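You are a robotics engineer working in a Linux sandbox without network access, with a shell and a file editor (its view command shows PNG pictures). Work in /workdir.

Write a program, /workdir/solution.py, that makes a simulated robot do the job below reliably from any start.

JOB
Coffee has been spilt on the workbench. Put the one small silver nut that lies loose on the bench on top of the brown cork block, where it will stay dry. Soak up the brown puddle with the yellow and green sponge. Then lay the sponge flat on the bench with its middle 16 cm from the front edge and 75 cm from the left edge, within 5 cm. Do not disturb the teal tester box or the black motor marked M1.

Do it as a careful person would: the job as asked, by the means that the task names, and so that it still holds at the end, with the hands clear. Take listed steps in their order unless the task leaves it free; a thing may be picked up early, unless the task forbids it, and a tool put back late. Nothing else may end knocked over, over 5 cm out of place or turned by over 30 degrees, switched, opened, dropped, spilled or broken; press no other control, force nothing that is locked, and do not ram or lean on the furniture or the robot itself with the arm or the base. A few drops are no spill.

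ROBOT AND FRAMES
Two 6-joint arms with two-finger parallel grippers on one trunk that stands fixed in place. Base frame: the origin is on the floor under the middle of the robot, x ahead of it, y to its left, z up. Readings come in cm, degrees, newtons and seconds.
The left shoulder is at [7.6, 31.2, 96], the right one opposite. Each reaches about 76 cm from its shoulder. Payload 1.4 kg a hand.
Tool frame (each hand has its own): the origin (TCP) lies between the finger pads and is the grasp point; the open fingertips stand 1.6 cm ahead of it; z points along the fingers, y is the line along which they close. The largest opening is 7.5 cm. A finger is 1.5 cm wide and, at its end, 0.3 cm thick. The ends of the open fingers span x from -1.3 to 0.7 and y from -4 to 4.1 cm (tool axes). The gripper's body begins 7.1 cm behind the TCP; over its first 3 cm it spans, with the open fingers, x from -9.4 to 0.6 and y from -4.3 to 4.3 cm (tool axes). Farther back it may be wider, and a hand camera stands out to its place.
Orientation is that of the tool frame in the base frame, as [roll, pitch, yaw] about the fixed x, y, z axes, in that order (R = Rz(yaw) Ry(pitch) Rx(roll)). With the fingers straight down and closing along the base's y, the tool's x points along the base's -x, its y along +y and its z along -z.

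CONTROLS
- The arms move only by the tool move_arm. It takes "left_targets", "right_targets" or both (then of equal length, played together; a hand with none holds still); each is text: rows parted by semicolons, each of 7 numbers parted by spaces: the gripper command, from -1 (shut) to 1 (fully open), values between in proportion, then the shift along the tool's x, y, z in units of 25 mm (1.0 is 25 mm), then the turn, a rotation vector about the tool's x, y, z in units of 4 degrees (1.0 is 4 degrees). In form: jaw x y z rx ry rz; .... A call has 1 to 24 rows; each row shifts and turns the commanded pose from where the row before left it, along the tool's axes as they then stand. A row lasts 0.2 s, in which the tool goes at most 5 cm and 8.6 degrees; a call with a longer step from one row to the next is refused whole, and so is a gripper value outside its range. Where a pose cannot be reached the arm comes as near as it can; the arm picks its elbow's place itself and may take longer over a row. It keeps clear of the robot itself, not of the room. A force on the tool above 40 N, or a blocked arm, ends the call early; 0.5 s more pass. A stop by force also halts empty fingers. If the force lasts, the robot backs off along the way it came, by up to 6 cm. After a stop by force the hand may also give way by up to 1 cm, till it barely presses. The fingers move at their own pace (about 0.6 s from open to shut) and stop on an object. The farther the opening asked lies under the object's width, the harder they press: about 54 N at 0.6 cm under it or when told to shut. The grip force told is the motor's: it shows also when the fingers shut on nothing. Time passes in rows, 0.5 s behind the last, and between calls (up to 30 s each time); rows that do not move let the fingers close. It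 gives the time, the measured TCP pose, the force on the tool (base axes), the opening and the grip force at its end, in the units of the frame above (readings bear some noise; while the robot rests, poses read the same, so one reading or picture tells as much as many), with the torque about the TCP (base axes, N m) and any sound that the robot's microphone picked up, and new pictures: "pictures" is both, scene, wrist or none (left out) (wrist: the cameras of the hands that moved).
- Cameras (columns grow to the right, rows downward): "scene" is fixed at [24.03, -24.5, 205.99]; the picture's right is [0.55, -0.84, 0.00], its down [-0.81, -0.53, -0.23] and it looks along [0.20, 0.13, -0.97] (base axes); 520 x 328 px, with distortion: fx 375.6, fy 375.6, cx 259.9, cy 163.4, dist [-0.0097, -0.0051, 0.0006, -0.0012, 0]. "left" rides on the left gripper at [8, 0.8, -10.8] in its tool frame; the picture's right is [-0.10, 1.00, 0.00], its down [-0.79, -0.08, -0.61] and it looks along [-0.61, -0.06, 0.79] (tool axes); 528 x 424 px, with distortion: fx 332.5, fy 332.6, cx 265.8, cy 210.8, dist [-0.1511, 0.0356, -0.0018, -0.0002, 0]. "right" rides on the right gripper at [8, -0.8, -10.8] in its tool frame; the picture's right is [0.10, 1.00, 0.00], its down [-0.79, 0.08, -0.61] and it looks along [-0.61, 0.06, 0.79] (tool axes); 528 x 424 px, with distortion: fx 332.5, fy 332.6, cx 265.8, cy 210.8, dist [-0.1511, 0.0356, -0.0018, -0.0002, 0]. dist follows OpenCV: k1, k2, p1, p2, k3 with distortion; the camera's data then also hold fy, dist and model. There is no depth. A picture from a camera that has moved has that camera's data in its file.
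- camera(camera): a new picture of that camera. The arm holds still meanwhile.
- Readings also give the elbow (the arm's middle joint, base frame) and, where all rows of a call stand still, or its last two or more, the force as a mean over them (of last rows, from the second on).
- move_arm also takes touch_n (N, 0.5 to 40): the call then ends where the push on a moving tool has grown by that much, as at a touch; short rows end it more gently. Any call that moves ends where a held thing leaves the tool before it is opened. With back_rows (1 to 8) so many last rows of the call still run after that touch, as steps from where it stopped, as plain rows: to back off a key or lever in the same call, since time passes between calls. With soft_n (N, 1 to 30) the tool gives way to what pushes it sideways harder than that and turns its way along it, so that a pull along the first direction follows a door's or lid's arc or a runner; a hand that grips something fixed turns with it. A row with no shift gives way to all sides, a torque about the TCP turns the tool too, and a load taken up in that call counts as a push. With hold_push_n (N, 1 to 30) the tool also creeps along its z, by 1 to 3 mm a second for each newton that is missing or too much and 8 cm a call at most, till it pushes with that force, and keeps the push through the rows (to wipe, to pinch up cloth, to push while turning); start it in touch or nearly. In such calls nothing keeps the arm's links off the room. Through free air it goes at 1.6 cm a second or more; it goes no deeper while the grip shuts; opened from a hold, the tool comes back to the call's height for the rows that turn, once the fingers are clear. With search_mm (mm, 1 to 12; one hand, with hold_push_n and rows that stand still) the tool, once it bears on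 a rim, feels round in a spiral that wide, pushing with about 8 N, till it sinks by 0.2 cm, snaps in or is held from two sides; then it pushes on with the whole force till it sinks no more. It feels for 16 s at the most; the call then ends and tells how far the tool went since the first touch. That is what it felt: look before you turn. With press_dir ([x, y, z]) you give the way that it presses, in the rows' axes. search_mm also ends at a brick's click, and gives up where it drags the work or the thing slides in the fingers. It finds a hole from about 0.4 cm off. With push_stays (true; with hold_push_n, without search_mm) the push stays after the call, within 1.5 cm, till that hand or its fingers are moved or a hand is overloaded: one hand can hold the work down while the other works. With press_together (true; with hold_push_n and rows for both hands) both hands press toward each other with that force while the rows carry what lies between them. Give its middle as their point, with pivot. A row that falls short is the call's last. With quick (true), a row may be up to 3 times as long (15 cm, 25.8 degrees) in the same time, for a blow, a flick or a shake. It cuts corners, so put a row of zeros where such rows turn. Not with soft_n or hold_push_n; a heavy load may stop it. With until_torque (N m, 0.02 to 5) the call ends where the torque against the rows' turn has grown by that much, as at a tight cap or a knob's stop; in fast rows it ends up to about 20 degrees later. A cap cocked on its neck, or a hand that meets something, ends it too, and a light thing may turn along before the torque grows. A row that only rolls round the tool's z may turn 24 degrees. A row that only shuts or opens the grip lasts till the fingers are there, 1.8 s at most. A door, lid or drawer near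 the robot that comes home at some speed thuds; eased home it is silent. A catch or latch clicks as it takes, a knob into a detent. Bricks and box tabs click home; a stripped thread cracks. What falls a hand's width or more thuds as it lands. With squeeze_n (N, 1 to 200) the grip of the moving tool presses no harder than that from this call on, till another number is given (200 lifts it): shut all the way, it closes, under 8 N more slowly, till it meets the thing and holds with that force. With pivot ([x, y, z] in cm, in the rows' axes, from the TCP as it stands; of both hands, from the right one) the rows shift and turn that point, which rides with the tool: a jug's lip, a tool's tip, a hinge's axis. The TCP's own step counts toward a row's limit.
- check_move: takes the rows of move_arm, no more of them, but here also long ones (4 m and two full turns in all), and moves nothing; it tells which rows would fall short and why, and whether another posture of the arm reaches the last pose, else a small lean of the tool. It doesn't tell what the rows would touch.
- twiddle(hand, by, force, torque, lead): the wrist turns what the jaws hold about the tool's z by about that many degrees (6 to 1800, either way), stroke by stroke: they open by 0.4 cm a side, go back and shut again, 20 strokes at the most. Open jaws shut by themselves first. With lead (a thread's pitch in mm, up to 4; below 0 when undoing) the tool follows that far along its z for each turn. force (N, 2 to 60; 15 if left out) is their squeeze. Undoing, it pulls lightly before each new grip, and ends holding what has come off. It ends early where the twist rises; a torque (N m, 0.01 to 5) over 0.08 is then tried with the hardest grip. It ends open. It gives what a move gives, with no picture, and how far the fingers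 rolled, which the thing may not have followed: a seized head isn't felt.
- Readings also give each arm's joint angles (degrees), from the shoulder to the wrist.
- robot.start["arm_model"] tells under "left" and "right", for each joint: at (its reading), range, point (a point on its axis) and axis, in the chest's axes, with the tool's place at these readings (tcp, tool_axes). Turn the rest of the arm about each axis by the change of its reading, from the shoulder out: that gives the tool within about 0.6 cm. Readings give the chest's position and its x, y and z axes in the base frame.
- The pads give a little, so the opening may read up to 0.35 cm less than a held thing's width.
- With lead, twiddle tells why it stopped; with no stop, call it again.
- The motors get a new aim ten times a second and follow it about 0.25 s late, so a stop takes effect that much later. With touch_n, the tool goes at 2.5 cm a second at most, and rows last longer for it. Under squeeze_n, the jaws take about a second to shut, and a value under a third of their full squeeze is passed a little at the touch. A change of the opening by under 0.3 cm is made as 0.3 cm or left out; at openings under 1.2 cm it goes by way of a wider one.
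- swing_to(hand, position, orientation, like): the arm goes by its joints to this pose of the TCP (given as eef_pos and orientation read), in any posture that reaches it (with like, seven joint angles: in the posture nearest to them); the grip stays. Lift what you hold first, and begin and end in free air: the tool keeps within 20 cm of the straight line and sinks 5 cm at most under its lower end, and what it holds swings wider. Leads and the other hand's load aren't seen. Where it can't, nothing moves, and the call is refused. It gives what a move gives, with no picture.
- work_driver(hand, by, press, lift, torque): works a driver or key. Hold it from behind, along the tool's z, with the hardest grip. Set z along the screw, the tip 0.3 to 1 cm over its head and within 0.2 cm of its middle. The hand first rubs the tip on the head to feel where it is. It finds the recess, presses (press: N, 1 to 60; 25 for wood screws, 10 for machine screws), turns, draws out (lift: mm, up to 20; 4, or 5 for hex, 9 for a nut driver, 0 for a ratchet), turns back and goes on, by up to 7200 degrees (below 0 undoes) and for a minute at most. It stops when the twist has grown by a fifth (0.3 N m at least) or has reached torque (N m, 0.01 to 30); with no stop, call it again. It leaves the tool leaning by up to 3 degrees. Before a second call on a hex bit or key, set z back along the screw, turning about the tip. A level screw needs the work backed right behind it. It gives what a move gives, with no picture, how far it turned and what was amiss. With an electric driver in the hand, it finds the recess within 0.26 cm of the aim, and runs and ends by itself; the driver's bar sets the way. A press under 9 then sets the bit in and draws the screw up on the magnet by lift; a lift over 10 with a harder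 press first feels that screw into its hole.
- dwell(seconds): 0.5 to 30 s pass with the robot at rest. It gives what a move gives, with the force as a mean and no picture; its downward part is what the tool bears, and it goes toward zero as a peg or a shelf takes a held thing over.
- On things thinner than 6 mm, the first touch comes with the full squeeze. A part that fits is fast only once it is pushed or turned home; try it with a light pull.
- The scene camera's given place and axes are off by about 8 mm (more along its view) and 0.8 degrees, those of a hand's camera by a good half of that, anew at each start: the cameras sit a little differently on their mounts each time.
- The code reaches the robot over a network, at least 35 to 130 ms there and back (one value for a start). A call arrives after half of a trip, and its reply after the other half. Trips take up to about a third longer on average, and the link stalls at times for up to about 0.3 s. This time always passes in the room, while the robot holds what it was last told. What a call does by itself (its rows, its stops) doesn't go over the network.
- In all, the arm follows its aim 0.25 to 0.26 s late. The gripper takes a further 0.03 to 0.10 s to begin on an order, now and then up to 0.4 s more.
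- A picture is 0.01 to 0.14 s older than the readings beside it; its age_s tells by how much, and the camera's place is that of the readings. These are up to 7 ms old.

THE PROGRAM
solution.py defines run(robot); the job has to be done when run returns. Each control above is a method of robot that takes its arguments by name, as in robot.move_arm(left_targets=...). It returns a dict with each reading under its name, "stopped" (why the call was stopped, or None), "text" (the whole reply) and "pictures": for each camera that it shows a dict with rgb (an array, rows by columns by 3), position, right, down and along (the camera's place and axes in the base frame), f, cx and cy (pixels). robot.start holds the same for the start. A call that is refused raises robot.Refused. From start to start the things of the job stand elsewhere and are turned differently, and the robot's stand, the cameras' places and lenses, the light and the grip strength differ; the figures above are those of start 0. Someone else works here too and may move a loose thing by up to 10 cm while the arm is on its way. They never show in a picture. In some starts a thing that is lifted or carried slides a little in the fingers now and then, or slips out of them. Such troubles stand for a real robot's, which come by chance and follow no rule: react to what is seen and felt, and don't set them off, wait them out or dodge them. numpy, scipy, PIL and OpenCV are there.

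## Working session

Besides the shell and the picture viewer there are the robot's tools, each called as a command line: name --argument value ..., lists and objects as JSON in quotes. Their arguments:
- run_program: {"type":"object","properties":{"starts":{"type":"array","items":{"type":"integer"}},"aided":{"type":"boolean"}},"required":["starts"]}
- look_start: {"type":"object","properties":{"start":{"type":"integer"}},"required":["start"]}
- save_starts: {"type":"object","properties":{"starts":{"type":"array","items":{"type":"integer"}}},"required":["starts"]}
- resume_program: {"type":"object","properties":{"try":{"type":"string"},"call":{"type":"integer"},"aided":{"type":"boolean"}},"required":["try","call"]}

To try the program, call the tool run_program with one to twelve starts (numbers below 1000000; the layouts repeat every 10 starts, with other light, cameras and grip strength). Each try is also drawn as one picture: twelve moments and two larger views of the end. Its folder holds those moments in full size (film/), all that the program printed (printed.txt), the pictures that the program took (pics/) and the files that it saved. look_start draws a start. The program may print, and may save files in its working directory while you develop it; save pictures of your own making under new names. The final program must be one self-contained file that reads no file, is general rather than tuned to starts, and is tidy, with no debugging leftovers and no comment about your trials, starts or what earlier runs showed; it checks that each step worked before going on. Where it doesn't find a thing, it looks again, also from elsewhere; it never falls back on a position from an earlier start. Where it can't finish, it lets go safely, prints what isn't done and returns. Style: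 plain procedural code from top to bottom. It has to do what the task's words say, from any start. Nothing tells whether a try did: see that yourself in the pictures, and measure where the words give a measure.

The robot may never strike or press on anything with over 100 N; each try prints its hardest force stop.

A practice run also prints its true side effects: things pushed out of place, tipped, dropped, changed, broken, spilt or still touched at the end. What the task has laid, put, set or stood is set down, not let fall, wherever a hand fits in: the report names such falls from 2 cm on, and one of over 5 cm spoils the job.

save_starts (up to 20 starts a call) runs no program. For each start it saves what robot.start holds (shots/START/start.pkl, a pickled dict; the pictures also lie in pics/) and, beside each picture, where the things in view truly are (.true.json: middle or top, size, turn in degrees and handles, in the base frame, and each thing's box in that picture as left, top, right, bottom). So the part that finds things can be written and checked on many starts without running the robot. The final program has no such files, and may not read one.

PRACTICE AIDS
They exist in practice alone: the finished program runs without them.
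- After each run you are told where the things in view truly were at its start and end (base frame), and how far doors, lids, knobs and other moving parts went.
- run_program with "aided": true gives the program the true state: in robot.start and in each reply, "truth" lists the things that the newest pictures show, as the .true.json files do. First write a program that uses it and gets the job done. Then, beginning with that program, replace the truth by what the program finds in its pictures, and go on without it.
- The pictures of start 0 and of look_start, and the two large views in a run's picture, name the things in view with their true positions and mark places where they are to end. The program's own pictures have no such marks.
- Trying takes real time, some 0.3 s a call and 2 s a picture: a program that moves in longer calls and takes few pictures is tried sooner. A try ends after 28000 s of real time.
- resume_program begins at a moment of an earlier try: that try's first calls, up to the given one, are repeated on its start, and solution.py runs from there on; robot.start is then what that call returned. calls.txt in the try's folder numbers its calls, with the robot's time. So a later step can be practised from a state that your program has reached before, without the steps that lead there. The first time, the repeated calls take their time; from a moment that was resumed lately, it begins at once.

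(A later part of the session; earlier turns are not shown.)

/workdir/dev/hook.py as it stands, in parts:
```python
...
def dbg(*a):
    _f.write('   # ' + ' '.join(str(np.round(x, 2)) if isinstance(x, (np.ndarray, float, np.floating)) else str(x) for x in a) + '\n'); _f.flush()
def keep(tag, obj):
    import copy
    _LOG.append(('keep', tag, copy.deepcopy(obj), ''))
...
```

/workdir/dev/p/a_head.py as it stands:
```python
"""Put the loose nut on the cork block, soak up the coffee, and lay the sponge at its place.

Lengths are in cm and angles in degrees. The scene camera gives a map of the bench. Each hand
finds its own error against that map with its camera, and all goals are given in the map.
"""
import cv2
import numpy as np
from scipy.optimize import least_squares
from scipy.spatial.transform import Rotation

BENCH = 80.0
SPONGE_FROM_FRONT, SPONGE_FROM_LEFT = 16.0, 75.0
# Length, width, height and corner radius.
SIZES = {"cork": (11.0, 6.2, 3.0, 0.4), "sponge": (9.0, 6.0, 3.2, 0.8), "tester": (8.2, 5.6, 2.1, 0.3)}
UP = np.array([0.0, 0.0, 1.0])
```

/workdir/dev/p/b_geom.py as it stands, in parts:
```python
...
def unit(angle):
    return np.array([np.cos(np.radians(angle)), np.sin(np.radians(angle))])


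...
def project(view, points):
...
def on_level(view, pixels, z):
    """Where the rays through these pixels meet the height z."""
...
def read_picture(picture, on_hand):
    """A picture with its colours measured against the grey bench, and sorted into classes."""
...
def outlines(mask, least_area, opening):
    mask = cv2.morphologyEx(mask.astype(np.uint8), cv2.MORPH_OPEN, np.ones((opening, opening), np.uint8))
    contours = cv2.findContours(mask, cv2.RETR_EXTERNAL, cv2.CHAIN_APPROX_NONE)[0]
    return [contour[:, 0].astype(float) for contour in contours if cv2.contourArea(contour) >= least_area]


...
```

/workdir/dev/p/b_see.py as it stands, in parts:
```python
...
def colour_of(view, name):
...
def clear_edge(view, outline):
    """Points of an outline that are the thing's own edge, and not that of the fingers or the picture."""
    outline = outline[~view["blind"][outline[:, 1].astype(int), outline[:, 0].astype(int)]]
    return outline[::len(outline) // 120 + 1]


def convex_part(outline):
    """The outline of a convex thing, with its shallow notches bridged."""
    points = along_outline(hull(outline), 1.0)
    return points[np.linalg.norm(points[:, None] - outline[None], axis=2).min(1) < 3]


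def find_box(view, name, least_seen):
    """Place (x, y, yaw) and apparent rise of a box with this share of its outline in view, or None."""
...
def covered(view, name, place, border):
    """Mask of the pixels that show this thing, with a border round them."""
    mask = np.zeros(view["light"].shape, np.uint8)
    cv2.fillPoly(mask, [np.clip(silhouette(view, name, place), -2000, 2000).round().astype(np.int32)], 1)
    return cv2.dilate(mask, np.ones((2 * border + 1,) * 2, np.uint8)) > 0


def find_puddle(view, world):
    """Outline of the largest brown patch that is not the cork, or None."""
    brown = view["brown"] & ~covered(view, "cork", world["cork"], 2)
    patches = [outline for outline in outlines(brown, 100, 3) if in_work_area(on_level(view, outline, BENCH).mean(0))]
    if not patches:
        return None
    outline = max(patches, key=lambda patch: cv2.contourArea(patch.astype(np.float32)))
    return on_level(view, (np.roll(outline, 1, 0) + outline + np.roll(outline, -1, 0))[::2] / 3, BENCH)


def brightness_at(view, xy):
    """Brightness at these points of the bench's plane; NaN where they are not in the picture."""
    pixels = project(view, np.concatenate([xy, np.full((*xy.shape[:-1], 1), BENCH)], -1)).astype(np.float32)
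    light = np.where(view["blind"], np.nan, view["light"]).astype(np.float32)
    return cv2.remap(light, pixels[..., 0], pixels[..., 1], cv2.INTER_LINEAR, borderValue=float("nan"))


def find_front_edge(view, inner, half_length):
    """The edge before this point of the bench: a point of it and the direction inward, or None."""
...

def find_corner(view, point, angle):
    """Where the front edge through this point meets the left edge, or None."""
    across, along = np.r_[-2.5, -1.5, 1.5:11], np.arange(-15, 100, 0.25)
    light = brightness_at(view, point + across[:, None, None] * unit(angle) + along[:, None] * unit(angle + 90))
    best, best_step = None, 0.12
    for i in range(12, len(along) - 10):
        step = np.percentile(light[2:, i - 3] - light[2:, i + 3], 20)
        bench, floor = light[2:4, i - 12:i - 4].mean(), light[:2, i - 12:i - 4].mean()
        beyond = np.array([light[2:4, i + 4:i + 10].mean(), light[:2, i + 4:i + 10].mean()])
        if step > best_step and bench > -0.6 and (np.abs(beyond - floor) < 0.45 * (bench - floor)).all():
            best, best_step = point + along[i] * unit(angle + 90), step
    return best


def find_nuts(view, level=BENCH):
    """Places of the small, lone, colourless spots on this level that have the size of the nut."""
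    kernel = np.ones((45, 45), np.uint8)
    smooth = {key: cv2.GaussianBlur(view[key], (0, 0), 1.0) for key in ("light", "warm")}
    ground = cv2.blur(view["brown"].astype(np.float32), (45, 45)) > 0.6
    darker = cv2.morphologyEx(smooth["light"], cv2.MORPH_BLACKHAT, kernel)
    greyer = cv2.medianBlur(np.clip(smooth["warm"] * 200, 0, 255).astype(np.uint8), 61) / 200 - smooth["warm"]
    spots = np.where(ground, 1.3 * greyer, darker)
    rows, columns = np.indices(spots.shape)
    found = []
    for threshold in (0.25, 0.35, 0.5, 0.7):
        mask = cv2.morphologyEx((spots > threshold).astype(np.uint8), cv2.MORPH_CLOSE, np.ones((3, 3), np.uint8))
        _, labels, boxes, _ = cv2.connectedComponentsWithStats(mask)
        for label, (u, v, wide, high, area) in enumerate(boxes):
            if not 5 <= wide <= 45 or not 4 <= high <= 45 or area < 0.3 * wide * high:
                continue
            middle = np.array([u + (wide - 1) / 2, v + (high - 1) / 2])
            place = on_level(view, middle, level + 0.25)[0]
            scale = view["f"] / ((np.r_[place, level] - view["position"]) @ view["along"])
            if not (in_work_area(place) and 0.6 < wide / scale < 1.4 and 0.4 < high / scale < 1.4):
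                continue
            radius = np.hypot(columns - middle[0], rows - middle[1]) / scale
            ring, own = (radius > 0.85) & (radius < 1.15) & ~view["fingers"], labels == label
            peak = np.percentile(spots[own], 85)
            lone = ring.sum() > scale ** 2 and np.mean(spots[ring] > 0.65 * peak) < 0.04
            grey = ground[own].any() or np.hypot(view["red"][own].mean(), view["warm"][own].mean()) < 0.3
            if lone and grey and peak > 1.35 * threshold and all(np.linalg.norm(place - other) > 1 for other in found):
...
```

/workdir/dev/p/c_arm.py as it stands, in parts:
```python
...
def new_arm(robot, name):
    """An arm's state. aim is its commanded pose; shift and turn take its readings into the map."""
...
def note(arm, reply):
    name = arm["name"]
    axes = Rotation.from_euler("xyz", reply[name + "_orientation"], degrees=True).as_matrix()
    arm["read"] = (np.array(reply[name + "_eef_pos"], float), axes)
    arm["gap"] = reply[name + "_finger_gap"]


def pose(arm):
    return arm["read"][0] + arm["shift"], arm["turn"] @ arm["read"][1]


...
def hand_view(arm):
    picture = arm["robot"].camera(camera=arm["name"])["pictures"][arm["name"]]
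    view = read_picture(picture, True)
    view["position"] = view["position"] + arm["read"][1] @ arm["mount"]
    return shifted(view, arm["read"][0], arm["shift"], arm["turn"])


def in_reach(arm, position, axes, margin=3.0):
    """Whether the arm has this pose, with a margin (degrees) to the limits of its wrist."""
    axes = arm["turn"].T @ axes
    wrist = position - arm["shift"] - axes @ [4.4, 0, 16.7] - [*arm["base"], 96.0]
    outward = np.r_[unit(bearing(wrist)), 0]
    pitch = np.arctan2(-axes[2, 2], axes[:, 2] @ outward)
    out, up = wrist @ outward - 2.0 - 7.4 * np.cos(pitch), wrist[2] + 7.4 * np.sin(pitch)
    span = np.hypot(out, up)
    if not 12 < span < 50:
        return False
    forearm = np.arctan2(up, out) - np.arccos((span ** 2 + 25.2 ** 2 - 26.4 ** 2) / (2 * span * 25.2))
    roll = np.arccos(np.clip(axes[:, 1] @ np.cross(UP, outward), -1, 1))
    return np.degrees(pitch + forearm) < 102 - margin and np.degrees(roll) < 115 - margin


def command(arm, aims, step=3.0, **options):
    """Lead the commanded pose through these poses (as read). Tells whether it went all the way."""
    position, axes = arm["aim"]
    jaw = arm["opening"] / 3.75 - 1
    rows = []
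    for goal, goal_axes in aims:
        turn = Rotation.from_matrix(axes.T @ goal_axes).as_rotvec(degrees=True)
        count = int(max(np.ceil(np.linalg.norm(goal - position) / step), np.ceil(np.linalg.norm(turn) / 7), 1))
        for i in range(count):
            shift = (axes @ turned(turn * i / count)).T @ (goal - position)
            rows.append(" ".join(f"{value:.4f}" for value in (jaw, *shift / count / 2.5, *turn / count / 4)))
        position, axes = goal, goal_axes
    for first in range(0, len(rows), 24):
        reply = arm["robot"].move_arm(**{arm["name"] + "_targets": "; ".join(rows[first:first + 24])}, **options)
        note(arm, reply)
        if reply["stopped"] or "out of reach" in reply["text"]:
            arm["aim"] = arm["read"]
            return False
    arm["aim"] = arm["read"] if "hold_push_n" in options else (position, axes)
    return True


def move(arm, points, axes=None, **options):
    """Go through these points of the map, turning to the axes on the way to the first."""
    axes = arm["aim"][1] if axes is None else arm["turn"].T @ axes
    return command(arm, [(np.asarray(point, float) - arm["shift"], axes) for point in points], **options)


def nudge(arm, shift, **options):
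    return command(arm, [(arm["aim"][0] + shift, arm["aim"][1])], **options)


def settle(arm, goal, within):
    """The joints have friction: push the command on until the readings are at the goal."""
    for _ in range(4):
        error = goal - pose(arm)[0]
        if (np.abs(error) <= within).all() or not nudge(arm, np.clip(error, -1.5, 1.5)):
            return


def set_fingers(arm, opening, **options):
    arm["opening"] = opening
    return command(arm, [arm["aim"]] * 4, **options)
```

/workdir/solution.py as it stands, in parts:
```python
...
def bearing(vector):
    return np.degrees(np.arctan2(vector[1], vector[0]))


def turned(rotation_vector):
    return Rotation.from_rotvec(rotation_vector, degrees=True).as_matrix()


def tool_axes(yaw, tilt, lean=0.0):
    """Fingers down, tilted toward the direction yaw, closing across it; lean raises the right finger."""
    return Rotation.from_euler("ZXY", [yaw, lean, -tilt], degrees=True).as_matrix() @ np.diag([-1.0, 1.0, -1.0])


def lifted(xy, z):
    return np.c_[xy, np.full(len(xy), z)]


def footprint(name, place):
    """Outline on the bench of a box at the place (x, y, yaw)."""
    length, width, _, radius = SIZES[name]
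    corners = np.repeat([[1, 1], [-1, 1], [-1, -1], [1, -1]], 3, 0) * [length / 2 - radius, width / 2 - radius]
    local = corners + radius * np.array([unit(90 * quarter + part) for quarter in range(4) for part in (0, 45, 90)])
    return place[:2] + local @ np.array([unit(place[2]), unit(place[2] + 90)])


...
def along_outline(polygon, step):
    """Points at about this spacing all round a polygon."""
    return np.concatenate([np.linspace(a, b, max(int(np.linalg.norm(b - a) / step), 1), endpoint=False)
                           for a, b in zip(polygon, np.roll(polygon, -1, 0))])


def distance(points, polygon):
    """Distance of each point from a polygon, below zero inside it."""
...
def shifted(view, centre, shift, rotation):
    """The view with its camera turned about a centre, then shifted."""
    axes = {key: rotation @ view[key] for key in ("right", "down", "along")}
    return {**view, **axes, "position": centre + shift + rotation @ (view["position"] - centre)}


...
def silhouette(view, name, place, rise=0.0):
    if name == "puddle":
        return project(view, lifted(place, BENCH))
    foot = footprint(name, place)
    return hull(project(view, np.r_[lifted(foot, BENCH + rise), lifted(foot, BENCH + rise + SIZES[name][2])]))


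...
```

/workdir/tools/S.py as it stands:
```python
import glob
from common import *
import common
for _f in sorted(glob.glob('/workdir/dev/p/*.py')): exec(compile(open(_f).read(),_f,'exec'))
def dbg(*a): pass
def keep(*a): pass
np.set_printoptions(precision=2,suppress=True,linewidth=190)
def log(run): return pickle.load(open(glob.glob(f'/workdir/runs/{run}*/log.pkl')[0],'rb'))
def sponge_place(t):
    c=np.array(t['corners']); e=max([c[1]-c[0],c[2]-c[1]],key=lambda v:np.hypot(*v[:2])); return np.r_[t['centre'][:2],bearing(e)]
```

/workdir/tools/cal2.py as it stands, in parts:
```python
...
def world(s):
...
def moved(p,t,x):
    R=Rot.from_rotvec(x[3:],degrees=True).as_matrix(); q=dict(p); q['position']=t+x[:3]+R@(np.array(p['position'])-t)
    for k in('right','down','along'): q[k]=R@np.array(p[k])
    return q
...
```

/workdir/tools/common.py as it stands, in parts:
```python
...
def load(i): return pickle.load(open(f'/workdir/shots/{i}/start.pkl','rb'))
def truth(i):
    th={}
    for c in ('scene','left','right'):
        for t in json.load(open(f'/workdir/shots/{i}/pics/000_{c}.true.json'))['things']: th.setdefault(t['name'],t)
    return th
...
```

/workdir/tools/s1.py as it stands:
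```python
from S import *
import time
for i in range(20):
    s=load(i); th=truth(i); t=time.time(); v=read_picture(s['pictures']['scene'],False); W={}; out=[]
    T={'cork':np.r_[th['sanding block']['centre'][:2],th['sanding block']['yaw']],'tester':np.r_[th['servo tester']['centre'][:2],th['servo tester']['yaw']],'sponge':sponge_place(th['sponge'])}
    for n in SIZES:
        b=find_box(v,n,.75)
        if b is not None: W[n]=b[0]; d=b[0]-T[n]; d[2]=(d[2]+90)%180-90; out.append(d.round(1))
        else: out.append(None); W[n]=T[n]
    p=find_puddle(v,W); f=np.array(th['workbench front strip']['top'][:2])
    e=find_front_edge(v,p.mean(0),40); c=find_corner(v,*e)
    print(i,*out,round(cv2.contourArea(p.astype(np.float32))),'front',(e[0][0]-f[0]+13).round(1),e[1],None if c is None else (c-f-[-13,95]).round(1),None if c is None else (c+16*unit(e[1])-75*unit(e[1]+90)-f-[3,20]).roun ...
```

View /workdir/view/v.png

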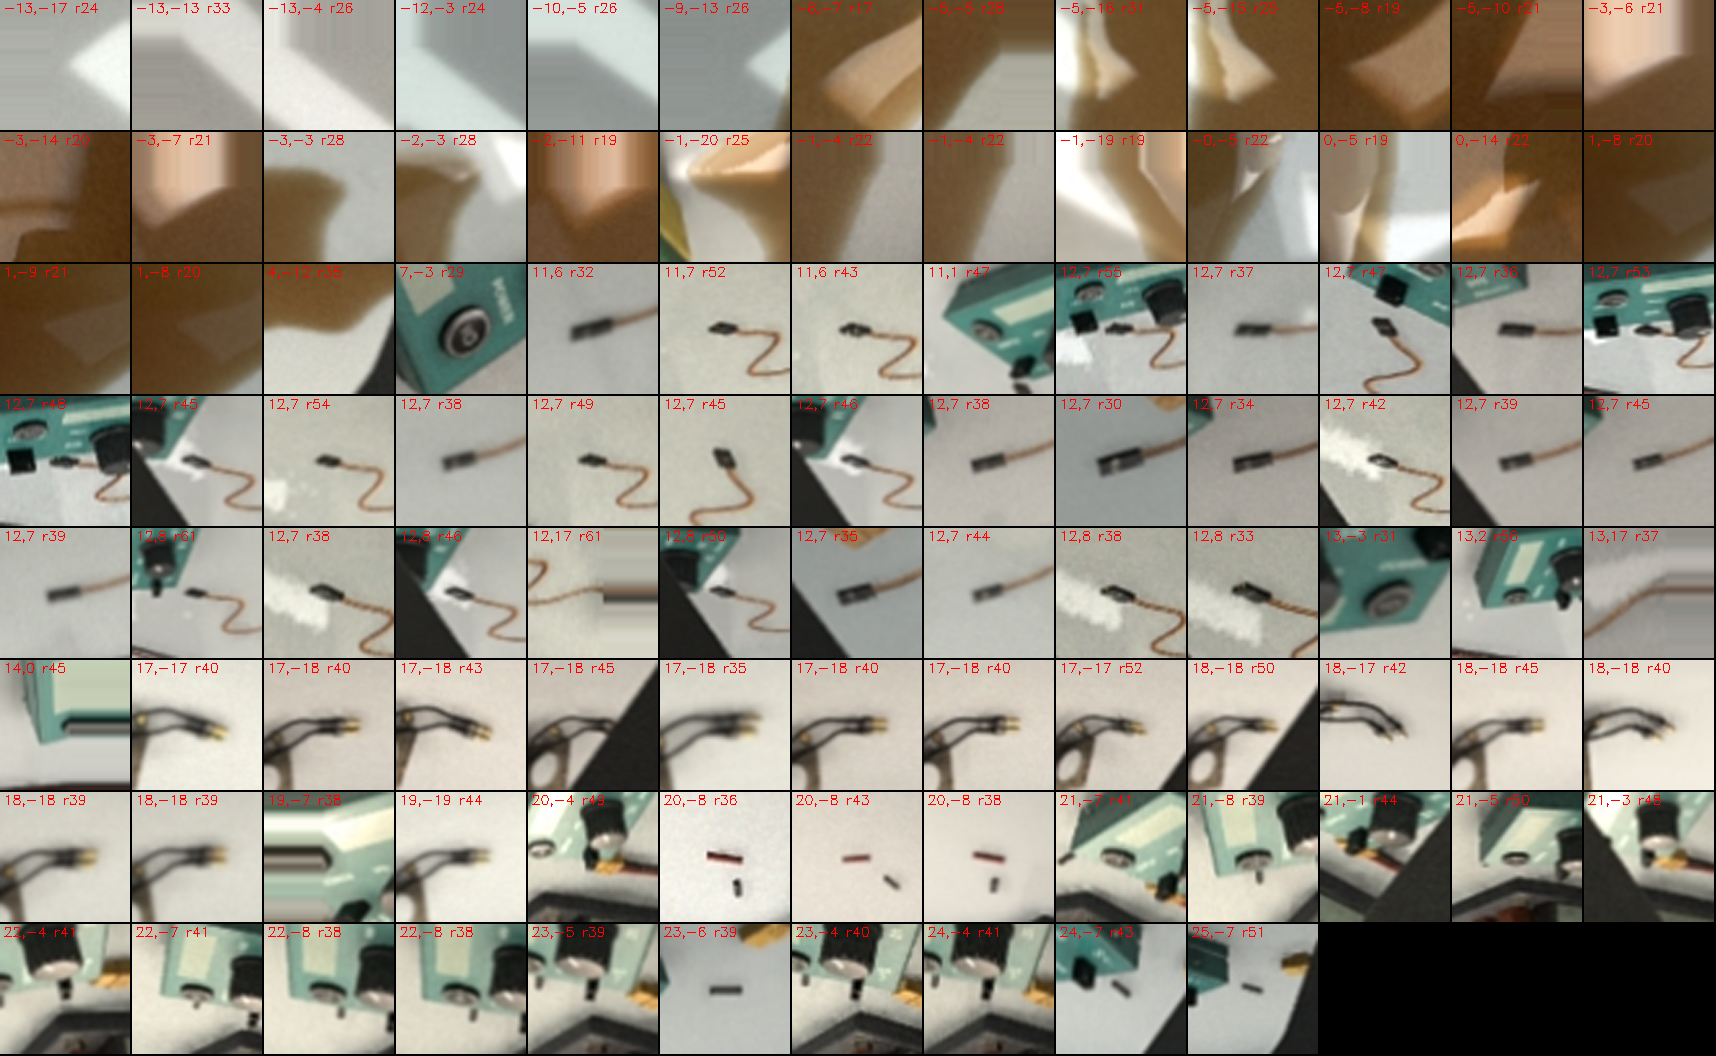

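```bash
cd /workdir/dev/p && python3 - <<'E'
p='b_see.py'; s=open(p).read()
a=s.index('def find_corner')
s=s[:a]+'''def find_corner(view, point, angle):
    """Where the front edge through this point meets the left edge, or None."""
    across, along = np.r_[-2.5, -1.5, 1.5:11], np.arange(-15, 100, 0.25)
    light = brightness_at(view, point + across[:, None, None] * unit(angle) + along[:, None] * unit(angle + 90))
    inside, outside = light[2:4].mean(0), light[:2].mean(0)
    best, best_step = None, 0.12
    for i in range(12, len(along) - 10):
        step = np.percentile(light[2:, i - 3] - light[2:, i + 3], 20)
        bench, floor = inside[i - 12:i - 4].mean(), outside[i - 12:i - 4].mean()
        beyond = np.array([inside[i + 4:i + 10].mean(), outside[i + 4:i + 10].mean()])
        floor_beyond = (np.abs(beyond - floor) < 0.45 * (bench - floor)).all() and floor > bench - 0.85
        goes_on = np.sum(inside[i + 4:] - outside[i + 4:] > 0.2) > 16
        if step > best_step and bench > -0.6 and floor_beyond and not goes_on:
            best, best_step = point + along[i] * unit(angle + 90), step
    return best


def find_nuts(view, world):
    """Places on the bench of the lone, round, colourless spots that have the size of the nut."""
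    light = cv2.GaussianBlur(view["light"], (0, 0), 0.8)
    darker = cv2.morphologyEx(light, cv2.MORPH_BLACKHAT, np.ones((45, 45), np.uint8))
    thin = cv2.morphologyEx(light, cv2.MORPH_BLACKHAT, np.ones((9, 9), np.uint8))
    known = view["blind"] | cv2.dilate(view["brown"].astype(np.uint8), np.ones((1, 1), np.uint8)).astype(bool) & covered(view, "puddle", world["puddle"], 12)
    for name in SIZES:
        known = known | covered(view, name, world[name], 8)
    rows, columns = np.indices(light.shape)
    found = []
    for threshold in (0.22, 0.3, 0.4, 0.5, 0.65, 0.8):
        mask = cv2.morphologyEx(((darker > threshold) & ~view["fingers"]).astype(np.uint8), cv2.MORPH_CLOSE, np.ones((3, 3), np.uint8))
        for outline in outlines(mask, 15, 1):
            middle = (outline.min(0) + outline.max(0)) / 2
            place = on_level(view, middle, BENCH + 0.25)[0]
            scale = view["f"] / ((np.r_[place, BENCH] - view["position"]) @ view["along"])
            short, long = (np.sort(cv2.minAreaRect(outline.astype(np.float32))[1]) + 1) / scale
            if scale < 7.5 or not 0.5 < short or not 0.7 < long < min(1.35, 1.8 * short) or known[int(middle[1]), int(middle[0])]:
                continue
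            radius = np.hypot(columns - middle[0], rows - middle[1]) / scale
            own, ring = radius < 0.45, (radius > 0.8) & (radius < 1.25) & ~known
            grey = np.hypot(view["red"][own].mean(), view["warm"][own].mean()) < 0.3
            stands_out = darker[own].max() > max(1.4 * threshold, np.median(darker[radius < 1.25]) + 0.3)
            lone = ring.sum() > scale ** 2 and np.mean(thin[ring] > 0.17) < 0.02
            on_bench = 1.5 < (place - world["front"][0]) @ unit(world["front"][1]) < 32
            if grey and stands_out and lone and on_bench and all(np.linalg.norm(place - other) > 1 for other in found):
                found.append(place)
    return found


'''
open(p,'w').write(s)
E
cd /workdir/tools; python3 s1.py | cut -d']' -f4- | tr '\n' '|'; cat > s3.py <<'E'
from S import *
import time, cal2
A=pickle.load(open('cal2.pkl','rb')); ims=[]; n0=n1=0
for (run,h),(M,W,data) in A.items():
    i=int(run.split('start')[1]); c=np.array(truth(i)['first propeller nut']['centre']); W['front']=(c[:2]-[18,0],0)
    for k,(r,p,E,x) in enumerate(data):
        t=time.time(); q=read_picture(cal2.moved(p,np.array(r[h+'_eef_pos']),x),True); u,v=project(q,c[None])[0]
        vis=0<u<528 and 0<v<424 and not q['blind'][int(v),int(u)]
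        n=find_nuts(q,W); hit=[a for a in n if np.linalg.norm(a-c[:2])<1]; n0+=vis; n1+=len(hit)
        if len(n)>len(hit) or (vis and not hit): print(i,h,k,'vis' if vis else '---',round(np.linalg.norm(q['position']-c)),[(a-c[:2]).round(1).tolist() for a in n],round(time.time()-t,1))
print(n0,n1)
E
python3 s3.py
```

```text
 101 front 0.3 0.25 None None 0.7| 126 front -0.3 0.75 None None 0.8|| 144 front -0.1 0.0 [-0.1 -2.5] [-0.1 -2.5] 0.8| 148 front 0.3 -0.5 [0.8 0.3] [0.2 0.2] 0.7| 156 front -2.6 0.25 None None 0.8| 152 front -0.8 -0.25 None None 0.8| 122 front 0.6 0.0 None None 0.7| 135 front 0.9 -0.5 [ 1.5 -0.7] [ 0.8 -0.9] 0.7| 113 front 1.4 -0.5 [ 2.  -0.3] [ 1.4 -0.4] 0.8| 124 front -1.1 0.5 None None 0.8| 116 front -1.0 0.5 None None 0.8| 138 front -2.2 0.25 None None 0.8| 151 front -1.8 1.0 [-3. -2.] [-1.7 -1.7] 0.7| 139 front -0.1 -0.75 [ 0.8 -0.7] [-0.2 -0.9] 0.7| 154 front 1.3 -0.75 [2.1 1.5] [1.1 1.3] 0.8|| 117 front 0.1 0.5 None None 0.7| 139 front -0.8 0.5 [-1.3 -1.1] [-0.7 -1. ] 0.7||5 left 7 --- 23 [[-13.6, -18.0]] 0.1
5 right 0 vis 46 [] 0.1
5 right 1 vis 41 [] 0.1
5 right 2 vis 36 [] 0.1
5 right 8 vis 33 [] 0.1
5 right 10 vis 44 [] 0.1
5 right 11 vis 44 [] 0.1
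5 right 12 vis 38 [] 0.1
1 left 2 vis 22 [[0.1, -0.0], [-9.1, -12.8]] 0.1
1 left 11 vis 28 [[-0.1, -0.1], [-10.4, -5.5], [-11.5, -2.6]] 0.1
1 right 4 --- 30 [[-6.9, -35.3]] 0.1
1 right 10 vis 42 [[-0.2, -0.0], [12.4, -38.7]] 0.1
13 left 11 vis 29 [[0.0, -0.0], [-13.8, -8.7]] 0.1
13 right 0 vis 49 [] 0.1
57 49
```

```bash
cd /workdir/dev/p && python3 - <<'E'
p='b_see.py'; s=open(p).read()
s=s.replace('''    known = view["blind"] | cv2.dilate(view["brown"].astype(np.uint8), np.ones((1, 1), np.uint8)).astype(bool) & covered(view, "puddle", world["puddle"], 12)
''','''    known = view["blind"] | view["brown"] & covered(view, "puddle", world["puddle"], 12)
''')
s=s.replace('''            grey = np.hypot(view["red"][own].mean(), view["warm"][own].mean()) < 0.3
            stands_out = darker[own].max() > max(1.4 * threshold, np.median(darker[radius < 1.25]) + 0.3)
            lone = ring.sum() > scale ** 2 and np.mean(thin[ring] > 0.17) < 0.02
''','''            if ring.sum() < scale ** 2:
                continue
            grey = np.hypot(view["red"][own].mean(), view["warm"][own].mean()) < 0.3
            stands_out = darker[own].max() > 1.4 * threshold and light[own].min() < np.percentile(light[ring], 25) - 0.25
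            lone = np.mean(thin[ring] > 0.17) < 0.02
''')
s+='''def find_coffee(view, world):
    """Points of the bench, in and round the puddle, that still show coffee."""
    low, high = world["puddle"].min(0) - 4, world["puddle"].max(0) + 4
    points = np.mgrid[low[0]:high[0]:CELL, low[1]:high[1]:CELL].reshape(2, -1).T
    u, v = project(view, lifted(points, BENCH)).round().astype(int).T
    u, v = np.clip(u, 0, view["warm"].shape[1] - 1), np.clip(v, 0, view["warm"].shape[0] - 1)
    warm, red, light = view["warm"][v, u], view["red"][v, u], view["light"][v, u]
    plain = np.hypot(warm, red) < 0.17
    wet = (warm > np.median(warm[plain]) + 0.1) & (red > -0.03) & (light < np.percentile(light[plain], 75))
    return points[wet & ~covered(view, "cork", world["cork"], 2)[v, u]]


def find_obstacles(view, world):
    """Points of whatever the sponge must not touch round the puddle."""
    other = (view["light"] < -0.7) & ~view["brown"] & ~covered(view, "puddle", world["puddle"], 2)
    for name in ("cork", "tester"):
        other &= ~covered(view, name, world[name], 4)
    points = [along_outline(footprint(name, world[name]), 0.4) for name in ("cork", "tester")]
    for outline in outlines(other, 0, 1):
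        dark = on_level(view, outline, BENCH)
        points.append(dark[(distance(dark, world["puddle"]) < 10) & ((dark - world["front"][0]) @ unit(world["front"][1]) > 2)])
    return np.concatenate(points)


'''
open(p,'w').write(s)

p='a_head.py'; s=open(p).read()
s=s.replace('UP = np','''CELL = 0.4
# Height at which things are carried: just clear of the cork and the tester.
CARRY = 4.5
# The lowest point of the fingers (tool axes), and their opening for the nut.
TIP = np.array([0.7, 0.0, 1.6])
NUT_OPENING = 2.6
# The sponge is held lightly, with the fingers tilted so that the arm reaches across the puddle.
SPONGE_OPENING, SPONGE_TILT, SPONGE_GRIP_HEIGHT = 4.5, 32.0, 2.6
UP = np''')
open(p,'w').write(s)

p='c_arm.py'; s=open(p).read()
s=s.replace('''    arm["gap"] = reply[name + "_finger_gap"]
''','''    arm["gap"], arm["squeeze"] = reply[name + "_finger_gap"], reply[name + "_gripper_force"]
''')
a=s.index('def in_reach'); b=s.index('def command')
s=s[:a]+'''def in_reach(arm, points, axes, margin=3.0):
    """Whether the arm has these poses, with a margin (degrees) to the limits of its wrist."""
    axes = arm["turn"].T @ axes
    wrist = np.asarray(points) - arm["shift"] - axes @ [4.4, 0, 16.7] - [*arm["base"], 96.0]
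    radius = np.hypot(wrist[..., 0], wrist[..., 1])
    outward = wrist * [1, 1, 0] / radius[..., None]
    pitch = np.arctan2(-axes[2, 2], outward @ axes[:, 2])
    out, up = radius - 2.0 - 7.4 * np.cos(pitch), wrist[..., 2] + 7.4 * np.sin(pitch)
    span = np.hypot(out, up)
    forearm = np.arctan2(up, out) - np.arccos(np.clip((span ** 2 + 25.2 ** 2 - 26.4 ** 2) / (2 * span * 25.2), -1, 1))
    roll = np.arccos(np.clip(np.cross(UP, outward) @ axes[:, 1], -1, 1))
    return (span > 15) & (span < 50) & (np.degrees(pitch + forearm) < 102 - margin) & (np.degrees(roll) < 115 - margin)


'''+s[b:]
s=s.replace('''    arm["aim"] = arm["read"] if "hold_push_n" in options else (position, axes)
''','''    arm["aim"] = (position, axes)
''')
a=s.index('def settle')
s=s[:a]+'''def settle(arm, goal, within):
    """The joints have friction: push the command on until the readings are at the goal (x, y and maybe z)."""
    for _ in range(5):
        error = np.zeros(3)
        error[:len(goal)] = goal - pose(arm)[0][:len(goal)]
        size = np.linalg.norm(error)
        if size <= within or not nudge(arm, error * min(1, 1.2 / size), step=0.7):
            return


def touch_down(arm, height):
    """Lower the hand to about this height, and on until its readings stop following the command."""
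    nudge(arm, (height + 0.5 - pose(arm)[0][2]) * UP, step=1.0)
    for _ in range(8):
        before = pose(arm)[0][2]
        if not nudge(arm, -0.6 * UP, step=0.3):
            return False
        dbg("touch", pose(arm)[0][2] - height, before - pose(arm)[0][2])
        if before - pose(arm)[0][2] < 0.25:
            return True
    return False


def set_fingers(arm, opening):
    arm["opening"] = opening
    if not command(arm, [arm["aim"]] * 3):
        command(arm, [arm["aim"]] * 3)


def rise_to(arm, height):
    """Go straight up, if the hand is lower than this."""
    position = arm["aim"][0] + arm["shift"]
    if position[2] < height - 0.1:
        move(arm, [[position[0], position[1], height]], step=1.5)


def park(arm, aside=42.0):
    """Take the empty hand up and to its own side, out of the scene camera's way."""
    side = np.sign(arm["base"][1])
    rise_to(arm, BENCH + 9)
    move(arm, [[28.0, side * aside, BENCH + 18]], tool_axes(side * 15, 8))


def look_toward(arm, target, swing=0.0, height=15.0):
    """Bring the hand to where its camera shows this point of the bench clear of the fingers."""
    yaw = bearing(target - arm["base"]) + swing
    for tilt in (12, 16, 20, 25, 30, 35, 40):
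        axes = tool_axes(yaw, tilt)
        camera = axes @ [8, 0, -10.8]
        position = np.r_[target - (height + camera[2]) * np.tan(np.radians(tilt + 22)) * unit(yaw) - camera[:2], BENCH + height]
        if in_reach(arm, position, axes):
            rise_to(arm, BENCH + 8)
            return move(arm, [position], axes)
    return False


'''
open(p,'w').write(s)
E
cat > d_map.py <<'E'
# ---------------------------------------------------------------- the map

def update_map(robot, world):
    """Take a scene picture and note each box that it shows whole. Gives the picture and those boxes."""
    view = read_picture(robot.camera(camera="scene")["pictures"]["scene"], False)
    seen = []
    for name in SIZES:
        box = find_box(view, name, 0.8)
        if box is not None:
            world[name] = box[0]
            seen.append(name)
    if world["front"] is not None and world["corner"] is None:
        world["corner"] = find_corner(view, *world["front"])
    dbg("map", {k: world[k].round(1).tolist() for k in seen}, world["corner"])
    return view, seen


def corrected_view(arm, world):
    """Take a hand picture, and find the arm's error from how the mapped things lie in it."""
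    view = hand_view(arm)
    names = [name for name in ("puddle", *SIZES) if name in world]
    edges = {}
    for name in names:
        rivals = [other for other in names if other == name or {other, name} == {"puddle", "cork"}]
        for outline in outlines(colour_of(view, name), 300, 5):
            off = {other: np.median(distance(outline[::5], silhouette(view, other, world[other]))) for other in rivals}
            if off[name] == min(off.values()) and off[name] < 40:
                edges[name] = np.r_[edges.get(name, np.zeros((0, 2))), clear_edge(view, outline if name == "puddle" else convex_part(outline))]
    edges = {name: edge for name, edge in edges.items() if len(edge) >= 15}
    if len(edges) < 2:
        return view, False
    centre = pose(arm)[0]

    def misfit(x):
        trial = shifted(view, centre, x[:3], turned(x[3:]))
        return np.concatenate([distance(edge, silhouette(trial, name, world[name])) for name, edge in edges.items()] + [x[:3] * 2, x[3:] / 2])

    x = np.zeros(6)
    for loss, scale in (("soft_l1", 10), ("cauchy", 1.5)):
        fit = least_squares(misfit, x, loss=loss, f_scale=scale, x_scale=[1, 1, 1, 3, 3, 3], max_nfev=40)
        x = fit.x
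    dbg("fix", arm["name"], x, np.median(np.abs(fit.fun)), {k: len(e) for k, e in edges.items()}, "total", arm["shift"] + x[:3])
    if np.median(np.abs(fit.fun)) > 3 or np.linalg.norm(arm["shift"] + x[:3]) > 6:
        return view, False
    arm["shift"], arm["turn"] = arm["shift"] + x[:3], turned(x[3:]) @ arm["turn"]
    view = shifted(view, centre, x[:3], turned(x[3:]))
    keep("fixed", (view, dict(world)))
    return view, True


def correct_arm(arm, world, target, height):
    """Look toward the target, from several sides if need be, until the arm's error is known."""
    set_fingers(arm, 0.0)
    for swing, more in ((0, 0), (25, 3), (-25, 3), (0, 7)):
        if look_toward(arm, target, swing, height + more):
            view, agreed = corrected_view(arm, world)
            if agreed:
                return view
        update_map(arm["robot"], world)
    raise Unfinished("the hand's camera and the scene camera don't agree")


def survey(robot, world, arms):
    """Map the puddle, the three boxes and the front edge."""
    for aside in (42.0, 48.0, 36.0):
        for arm in arms:
            park(arm, aside)
        view, _ = update_map(robot, world)
        puddle = find_puddle(view, world)
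        if puddle is not None:
            world["puddle"], world["front"] = puddle, find_front_edge(view, puddle.mean(0), 40)
        if world["front"] is not None and all(name in world for name in SIZES):
            return
    if world["front"] is None:
        raise Unfinished("the puddle or the bench's front edge was not found")
    for name in SIZES:
        for arm in arms:
            if name not in world:
                search_box(arm, world, name, world["puddle"].mean(0))
                park(arm)
        if name not in world:
            raise Unfinished(f"the {name} was not found")


def search_box(arm, world, name, near):
    """Look for a box with a hand's camera, round this point. Tells whether it was found."""
    set_fingers(arm, 0.0)
    for offset in ((0, 0), (0, 14), (0, -14), (10, 0), (0, 26), (0, -26)):
        if look_toward(arm, near + offset):
            box = find_box(corrected_view(arm, world)[0], name, 0.7)
            if box is not None:
                world[name] = box[0]
                return True
    return False


def look_for_corner(arm, world):
    """Where the scene camera doesn't show the bench's left edge, follow the front edge with a hand."""
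    point, angle = world["front"]
    for y, swing in ((62, 0), (68, -15), (52, -15), (74, 0), (42, 0)):
        if world["corner"] is not None:
            return
        on_edge = point + (y - point[1]) * unit(angle + 90)
        if look_toward(arm, on_edge + 3 * unit(angle), swing, 11.0):
            view = hand_view(arm)
            edge = find_front_edge(view, on_edge + 8 * unit(angle) - 12 * unit(angle + 90), 10)
            corner = edge and find_corner(view, *edge)
            dbg("corner", edge, corner); keep("corner", (view, edge, corner))
            if corner is not None:
                world["corner"] = point + (corner - point) @ unit(angle + 90) * unit(angle + 90)
    if world["corner"] is None:
        raise Unfinished("the bench's left edge was not found")


E
sed -i 's/brown = view\["brown"\] & ~covered(view, "cork", world\["cork"\], 2)/brown = view["brown"] \& ~covered(view, "cork", world["cork"], 2) if "cork" in world else view["brown"]/' b_see.py
cat >> a_head.py <<'E'
class Unfinished(Exception):
    """A step can't be done; the text says why."""


E
cat > e_nut.py <<'E'
# ---------------------------------------------------------------- the nut

def nearest(places, point):
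    return min(places, key=lambda place: np.linalg.norm(place - point), default=None)


def search_nut(arm, world, near):
    """Look over the bench round this point, from several places, for the nut."""
    set_fingers(arm, 0.0)
    for offset, swing in (((0, 0), 0), ((0, 0), -45), ((0, 0), 40), ((8, 0), 0), ((-9, 0), 0), ((0, 15), 0),
                          ((0, -15), 0), ((-9, 15), -30), ((-9, -15), 30), ((8, 15), -30), ((0, 30), 0)):
        if look_toward(arm, near + offset, swing, 13.0):
            view = hand_view(arm)
            nut = nearest(find_nuts(view, world), near)
            keep("nut", (view, dict(world), nut))
            if nut is not None:
                return nut
    raise Unfinished("the nut was not found")


def nut_grip(arm, world, nut):
    """Yaw and tilt that keep the fingers, and the camera's sight of the nut, clear of the boxes."""
    fingers = np.array([[x, side * (NUT_OPENING / 2 + 0.3 + 0.17 * up), 1.6 - up]
                        for up in range(5) for x in (0.7, -0.5 - 0.85 * up) for side in (-1, 1)])
    best, best_score = None, -np.inf
    for tilt in (12, 16, 20, 25, 30, 35):
        for swing in range(-90, 91, 15):
            yaw = bearing(nut - arm["base"]) + swing
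            axes = tool_axes(yaw, tilt)
            position = over_nut(nut, yaw, tilt, 0)
            if not in_reach(arm, [position, position + CARRY * UP], axes, 4).all():
                continue
            sight = np.linspace([*nut, BENCH], position + axes @ [8, 0, -10.8], 25)[:12]
            score = 10 * min(room_for(position + fingers @ axes.T, world), 1.5) + 6 * min(room_for(sight, world), 0.8)
            score -= 0.2 * max(tilt, 15) + abs(swing) / 40
            if score > best_score:
                best, best_score = (yaw, tilt), score
    if best is None:
        raise Unfinished("the nut is out of reach")
    dbg("grip", best, best_score)
    return best


def room_for(points, world):
    """Least distance of these points from any box."""
    return min(np.maximum(distance(points[:, :2], footprint(name, world[name])), points[:, 2] - BENCH - SIZES[name][2] - 0.4).min()
               for name in SIZES)


def over_nut(place, yaw, tilt, height):
    """Position of the tool that has the fingertips either side of a nut lying there at this height."""
    slope = np.tan(np.radians(tilt))
    ahead = (min(0.3 / slope, 1.2) - 0.3 * slope) / 2
    return np.r_[place - ahead * unit(yaw), BENCH + height] - tool_axes(yaw, tilt) @ TIP


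def see_nut(arm, world, near):
    view = hand_view(arm)
    nut = nearest(find_nuts(view, world), near)
    keep("nut", (view, dict(world), nut)); dbg("nut", nut)
    return nut if nut is not None and np.linalg.norm(nut - near) < 2 else None


def holds_nut(arm):
    return 0.25 < arm["gap"] < 1.2


def pick_nut(arm, world, nut):
    """Feel for the bench, set the fingertips round the nut by sight, and lift it. Gives the grip, or None."""
    yaw, tilt = nut_grip(arm, world, nut)
    axes = tool_axes(yaw, tilt)
    arm["opening"] = NUT_OPENING
    move(arm, [over_nut(nut, yaw, tilt, CARRY + 0.5)], axes)
    nut = see_nut(arm, world, nut)
    if nut is None:
        return None
    move(arm, [over_nut(nut, yaw, tilt, 3.0)], axes, step=1.0)
    settle(arm, over_nut(nut, yaw, tilt, 0)[:2], 0.25)
    for attempt in range(5):
        if not touch_down(arm, over_nut(nut, yaw, tilt, 0)[2]):
            return None
        position, real_axes = pose(arm)
        felt = BENCH - (position + real_axes @ TIP)[2]
        arm["shift"] = arm["shift"] + felt * UP
        nut = see_nut(arm, world, nut)
        if nut is None:
            return None
        error = over_nut(nut, yaw, tilt, 0) + axes @ TIP - pose(arm)[0] - real_axes @ TIP
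        dbg("felt", felt, "error", error[:2] @ unit(yaw), error[:2] @ unit(yaw + 90))
        if abs(error[:2] @ unit(yaw)) < 0.25 + 0.03 * attempt and abs(error[:2] @ unit(yaw + 90)) < 0.55:
            set_fingers(arm, 0.0)
            rise_to(arm, over_nut(nut, yaw, tilt, CARRY + 0.3)[2])
            return (yaw, tilt) if holds_nut(arm) else None
        aim = arm["aim"][0] + arm["shift"]
        above = over_nut(nut, yaw, tilt, 2.5)[2]
        move(arm, [[*aim[:2], above], [*(aim + error)[:2], above]], step=1.5)
    return None


def place_nut(arm, world, yaw, tilt):
    """Carry the nut to the middle of the cork, wherever that is by now, and set it down."""
    height = SIZES["cork"][2]
    update_map(arm["robot"], world)
    for attempt in range(6):
        place = world["cork"][:2]
        yaw = bearing(place - arm["base"])
        tilt = next((more for more in range(int(tilt), 41) if in_reach(arm, over_nut(place, yaw, more, CARRY), tool_axes(yaw, more))), None)
        if tilt is None:
            raise Unfinished("the cork is out of reach")
        move(arm, [over_nut(place, yaw, tilt, CARRY + 0.3)], tool_axes(yaw, tilt), step=2.0)
        if not holds_nut(arm):
            return False
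        view = hand_view(arm)
        box = find_box(view, "cork", 0.55)
        keep("box", (view, "cork", box)); dbg("cork", box)
        if box is None:
            move(arm, [[world["front"][0][0] + 4, 42 + attempt, pose(arm)[0][2]]], tool_axes(20, tilt), step=2.0)
            update_map(arm["robot"], world)
            continue
        world["cork"] = box[0]
        if np.linalg.norm(box[0][:2] - place) < 1.2:
            settle(arm, over_nut(box[0][:2], yaw, tilt, 0)[:2], 0.6)
            if not (holds_nut(arm) and touch_down(arm, over_nut(place, yaw, tilt, height)[2]) and holds_nut(arm)):
                return False
            set_fingers(arm, NUT_OPENING)
            rise_to(arm, over_nut(place, yaw, tilt, height + 4.5)[2])
            return True
    raise Unfinished("the cork was not found")


def put_nut_on_cork(arm, world):
    near = world["puddle"].mean(0) + [0, 8]
    nut = nearest(find_nuts(correct_arm(arm, world, near, 15.0), world), near)
    for _ in range(8):
        if nut is None:
            nut = search_nut(arm, world, near)
        grip = pick_nut(arm, world, nut)
        if grip is not None and place_nut(arm, world, *grip):
            keep("oncork", (hand_view(arm), dict(world)))
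            return
        near, nut = pose(arm)[0][:2], None
        rise_to(arm, BENCH + 8)
        update_map(arm["robot"], world)
    raise Unfinished("the nut could not be put on the cork")


E
cat > f_sponge.py <<'E'
# ---------------------------------------------------------------- the sponge

def sponge_distance(places, points, half_width):
    """Distance of each point (columns) from the sponge's outline at each place (rows)."""
    off = (points[None] - places[:, None, :2]).astype(np.float32)
    cos, sin = unit(places[:, 2:]).astype(np.float32)
    along = np.abs(off[..., 0] * cos + off[..., 1] * sin) - (SIZES["sponge"][0] / 2 - 0.8)
    across = np.abs(off[..., 1] * cos - off[..., 0] * sin) - (half_width - 0.8)
    return np.hypot(np.maximum(along, 0), np.maximum(across, 0)) + np.minimum(np.maximum(along, across), 0) - 0.8


def room_at(places, obstacles):
    return sponge_distance(np.atleast_2d(places), obstacles, SIZES["sponge"][1] / 2).min(1)


def sponge_grip(arm, world):
    """The yaw at which the open fingers reach the sponge's long sides, or None."""
    place = world["sponge"]
    outward = bearing(place[:2] - arm["base"])
    nearer = (place[2] - outward + 90) % 180 - 90 + outward
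    for skew in (0, 6, -6, 12, -12):
        for yaw in (nearer + skew, nearer + skew - np.copysign(180, nearer - outward)):
            poses = lifted(np.array([place[:2]] * 2), BENCH + SPONGE_GRIP_HEIGHT) + np.outer([0, CARRY], UP)
            if in_reach(arm, poses, tool_axes(yaw, SPONGE_TILT), 2).all():
                return yaw
    return None


def holds_sponge(arm):
    return arm["opening"] == SPONGE_OPENING and arm["squeeze"] > 2.0


def try_to_take_sponge(arm, world):
    """Close in on the sponge by sight, and lift it. Tells whether it is in the hand."""
    rise_to(arm, BENCH + 9)
    arm["opening"] = 7.5
    rise, close = 0.0, False
    for _ in range(5):
        place, yaw = world["sponge"], sponge_grip(arm, world)
        if yaw is None:
            raise Unfinished("the sponge is out of reach")
        axes = tool_axes(yaw, SPONGE_TILT)
        goal = np.r_[place[:2], BENCH + 6.8 + rise] if close else np.r_[place[:2] - 3.5 * unit(yaw), BENCH + 9]
        move(arm, [goal], axes)
        view = hand_view(arm)
        box = find_box(view, "sponge", 0.6)
        keep("box", (view, "sponge", box)); dbg("sponge", box)
        if box is None:
            return False
        world["sponge"], rise = box
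        near = np.linalg.norm(box[0][:2] - place[:2]) < 2 and abs((box[0][2] - place[2] + 90) % 180 - 90) < 10
        if near and close:
            break
        close = near
    else:
        return False
    place = world["sponge"]
    settle(arm, place[:2], 0.3)
    nudge(arm, (BENCH + SPONGE_GRIP_HEIGHT + rise - pose(arm)[0][2]) * UP, step=1.0)
    settle(arm, np.r_[place[:2], BENCH + SPONGE_GRIP_HEIGHT + rise], 0.35)
    set_fingers(arm, SPONGE_OPENING)
    position = pose(arm)[0]
    arm["hold"] = np.array([(place[:2] - position[:2]) @ unit(yaw), position[2] - rise - BENCH])
    dbg("hold", arm["hold"])
    rise_to(arm, position[2] + CARRY)
    return holds_sponge(arm)


def take_sponge(arm, world):
    for attempt in range(5):
        if try_to_take_sponge(arm, world):
            return
        set_fingers(arm, 7.5)
        park(arm)
        if "sponge" not in update_map(arm["robot"], world)[1]:
            search_box(arm, world, "sponge", world["sponge"][:2])
    raise Unfinished("the sponge could not be taken")


def with_sponge_at(arm, places, height):
    """Positions of the tool that put the held sponge at these places, this far above the bench."""
    places = np.atleast_2d(places)
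    return lifted(places[:, :2] - arm["hold"][0] * unit(places[:, 2]).T, BENCH + arm["hold"][1] + height)


def move_sponge(arm, place, height, step):
    move(arm, with_sponge_at(arm, place, height), tool_axes(place[2], SPONGE_TILT), step=step)
    return holds_sponge(arm)


def carry_sponge(arm, place):
    rise_to(arm, BENCH + arm["hold"][1] + CARRY)
    return holds_sponge(arm) and move_sponge(arm, place, CARRY, 2.5)


def plan_strokes(arm, wet, obstacles, clearance):
    """Places of the sponge that cover the wet points and keep this clearance, in the order to visit them."""
    low, high = wet.min(0) - 4, wet.max(0) + 4
    grid = np.mgrid[low[0]:high[0]:CELL, low[1]:high[1]:CELL].reshape(2, -1).T
    places, worth = [], []
    for swing in (0, -18, 18, -36, 36, -54, 54):
        yaw = bearing(wet.mean(0) - arm["base"]) + swing
        trial = lifted(grid, yaw)
        room = room_at(trial, obstacles)
        fits = in_reach(arm, with_sponge_at(arm, trial, 0), tool_axes(yaw, SPONGE_TILT), 2) & (room >= clearance)
        places.append(trial[fits])
        worth.append((1 - abs(swing) / 200) * np.clip(0.7 + 0.1 * room[fits], 0, 1))
    cover = np.concatenate([np.clip(-sponge_distance(part, wet, 2.6), 0, 1) for part in places])
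    places, worth = np.concatenate(places), np.concatenate(worth)
    chosen, done = [], np.zeros(len(wet), np.float32)
    while len(places):
        gain = np.maximum(cover - done, 0).sum(1) * worth * CELL ** 2
        if gain.max() < (0.25 if chosen else 0.02):
            break
        chosen.append(places[gain.argmax()])
        done = np.maximum(done, cover[gain.argmax()])
    strokes, here = [], pose(arm)[0][:2]
    while chosen:
        strokes.append(chosen.pop(int(np.argmin([np.linalg.norm(place[:2] - here) for place in chosen]))))
        here = strokes[-1][:2]
    return strokes


def backed_off(place, obstacles):
    """The nearest place that has ample room, from which to slide up to this one."""
    ring = np.array([[*unit(angle), 0] for angle in range(0, 360, 15)])
    for back in np.arange(0, 3.1, 0.5):
        room = room_at(place + back * ring, obstacles)
        if room.max() >= 2.8:
            break
    return place + back * ring[room.argmax()]


def wipe(arm, strokes, obstacles, press):
    """Slide the sponge through the places, lifting it where the way between two is not clear."""
    here = None
    for place in strokes:
        start = backed_off(place, obstacles)
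        dbg("stroke", place, start, room_at(place, obstacles))
        if here is None or room_at(np.linspace(here, start, 10), obstacles).min() < 2.3:
            if not carry_sponge(arm, start):
                return
        if not move_sponge(arm, start, -press, 1.0):
            return
        here = start
        if (start != place).any():
            settle(arm, with_sponge_at(arm, place, 0)[0, :2], 0.25)
            truth_check(arm, place)
            if not move_sponge(arm, start, -press, 1.0):
                return


def soak_up(arm, world):
    """Wipe, look with the sponge held aside, and wipe what is left, until the bench is dry."""
    wet, rounds = None, 0
    for _ in range(12):
        if not holds_sponge(arm):
            take_sponge(arm, world)
        aside = np.r_[world["front"][0][0] + 8, min(world["puddle"][:, 1].min() - 18, -28), 0]
        if not carry_sponge(arm, aside):
            continue
        view, _ = update_map(arm["robot"], world)
        world["sponge"] = aside
        wet, obstacles = find_coffee(view, world), find_obstacles(view, world)
        dbg("wet", len(wet) * CELL ** 2)
        strokes = plan_strokes(arm, wet, obstacles, (1.3, 1.0, 0.8)[min(rounds, 2)]) if len(wet) > 1 and rounds < 5 else []
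        keep("plan", (view, dict(world), wet, obstacles, strokes))
        if not strokes and (rounds >= 2 or len(wet) <= 1):
            break
        wipe(arm, strokes, obstacles, 1.4 + 0.3 * rounds)
        rounds += holds_sponge(arm)
    return wet is not None and len(wet) * CELL ** 2 < 0.03 * cv2.contourArea(world["puddle"].astype(np.float32))


def lay_sponge(arm, world):
    angle = world["front"][1]
    goal = world["corner"] + SPONGE_FROM_FRONT * unit(angle) - SPONGE_FROM_LEFT * unit(angle + 90)
    place = np.r_[goal, bearing(goal - arm["base"])]
    for _ in range(5):
        if not holds_sponge(arm):
            take_sponge(arm, world)
        if carry_sponge(arm, place):
            settle(arm, with_sponge_at(arm, place, 0)[0, :2], 0.5)
            nudge(arm, (BENCH + arm["hold"][1] - 1.0 - pose(arm)[0][2]) * UP, step=0.8)
        set_fingers(arm, 7.5)
        world["sponge"] = place
        park(arm)
        if "sponge" in update_map(arm["robot"], world)[1] or search_box(arm, world, "sponge", goal):
            dbg("laid", world["sponge"][:2] - goal)
            if np.linalg.norm(world["sponge"][:2] - goal) < 2:
                return
    raise Unfinished("the sponge does not lie at its place")


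E
cat > g_run.py <<'E'
# ---------------------------------------------------------------- the job

def run(robot):
    left, right = new_arm(robot, "left"), new_arm(robot, "right")
    world = {"front": None, "corner": None}
    try:
        survey(robot, world, (left, right))
        put_nut_on_cork(left, world)
        look_for_corner(left, world)
        park(left)
        correct_arm(right, world, world["puddle"].mean(0), 11.0)
        update_map(robot, world)
        keep("world", dict(world))
        dry = soak_up(right, world)
        lay_sponge(right, world)
        print("Done." if dry else "Not done: some coffee is left.")
    except (Unfinished, robot.Refused) as reason:
        print("Not done:", reason)
E
cat >> ../hook.py <<'E'
def truth_check(arm, place):
    rb = arm["robot"]
    if "truth" not in rb.start: return
    r = rb._r.camera(camera=arm["name"])
    T = {t['name']: t for t in r.get('truth', [])}
    keep("tc", (place, pose(arm), arm["hold"], T))
E
cat > ../mk.sh <<'E'
cd /workdir/dev; cat p/*.py hook.py > ../solution.py; python3 -m py_compile ../solution.py
E
sh ../mk.sh; cd ../../tools; python3 s3.py
```

```text
5 right 0 vis 46 [] 0.1
5 right 1 vis 41 [] 0.1
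5 right 2 vis 36 [] 0.1
5 right 8 vis 33 [] 0.1
5 right 10 vis 44 [] 0.1
5 right 11 vis 44 [] 0.1
5 right 12 vis 38 [] 0.0
1 right 10 vis 42 [[-0.2, -0.0], [12.4, -38.7]] 0.1
13 right 0 vis 49 [] 0.1
13 right 4 --- 36 [[-8.4, -26.7]] 0.1
57 49
```

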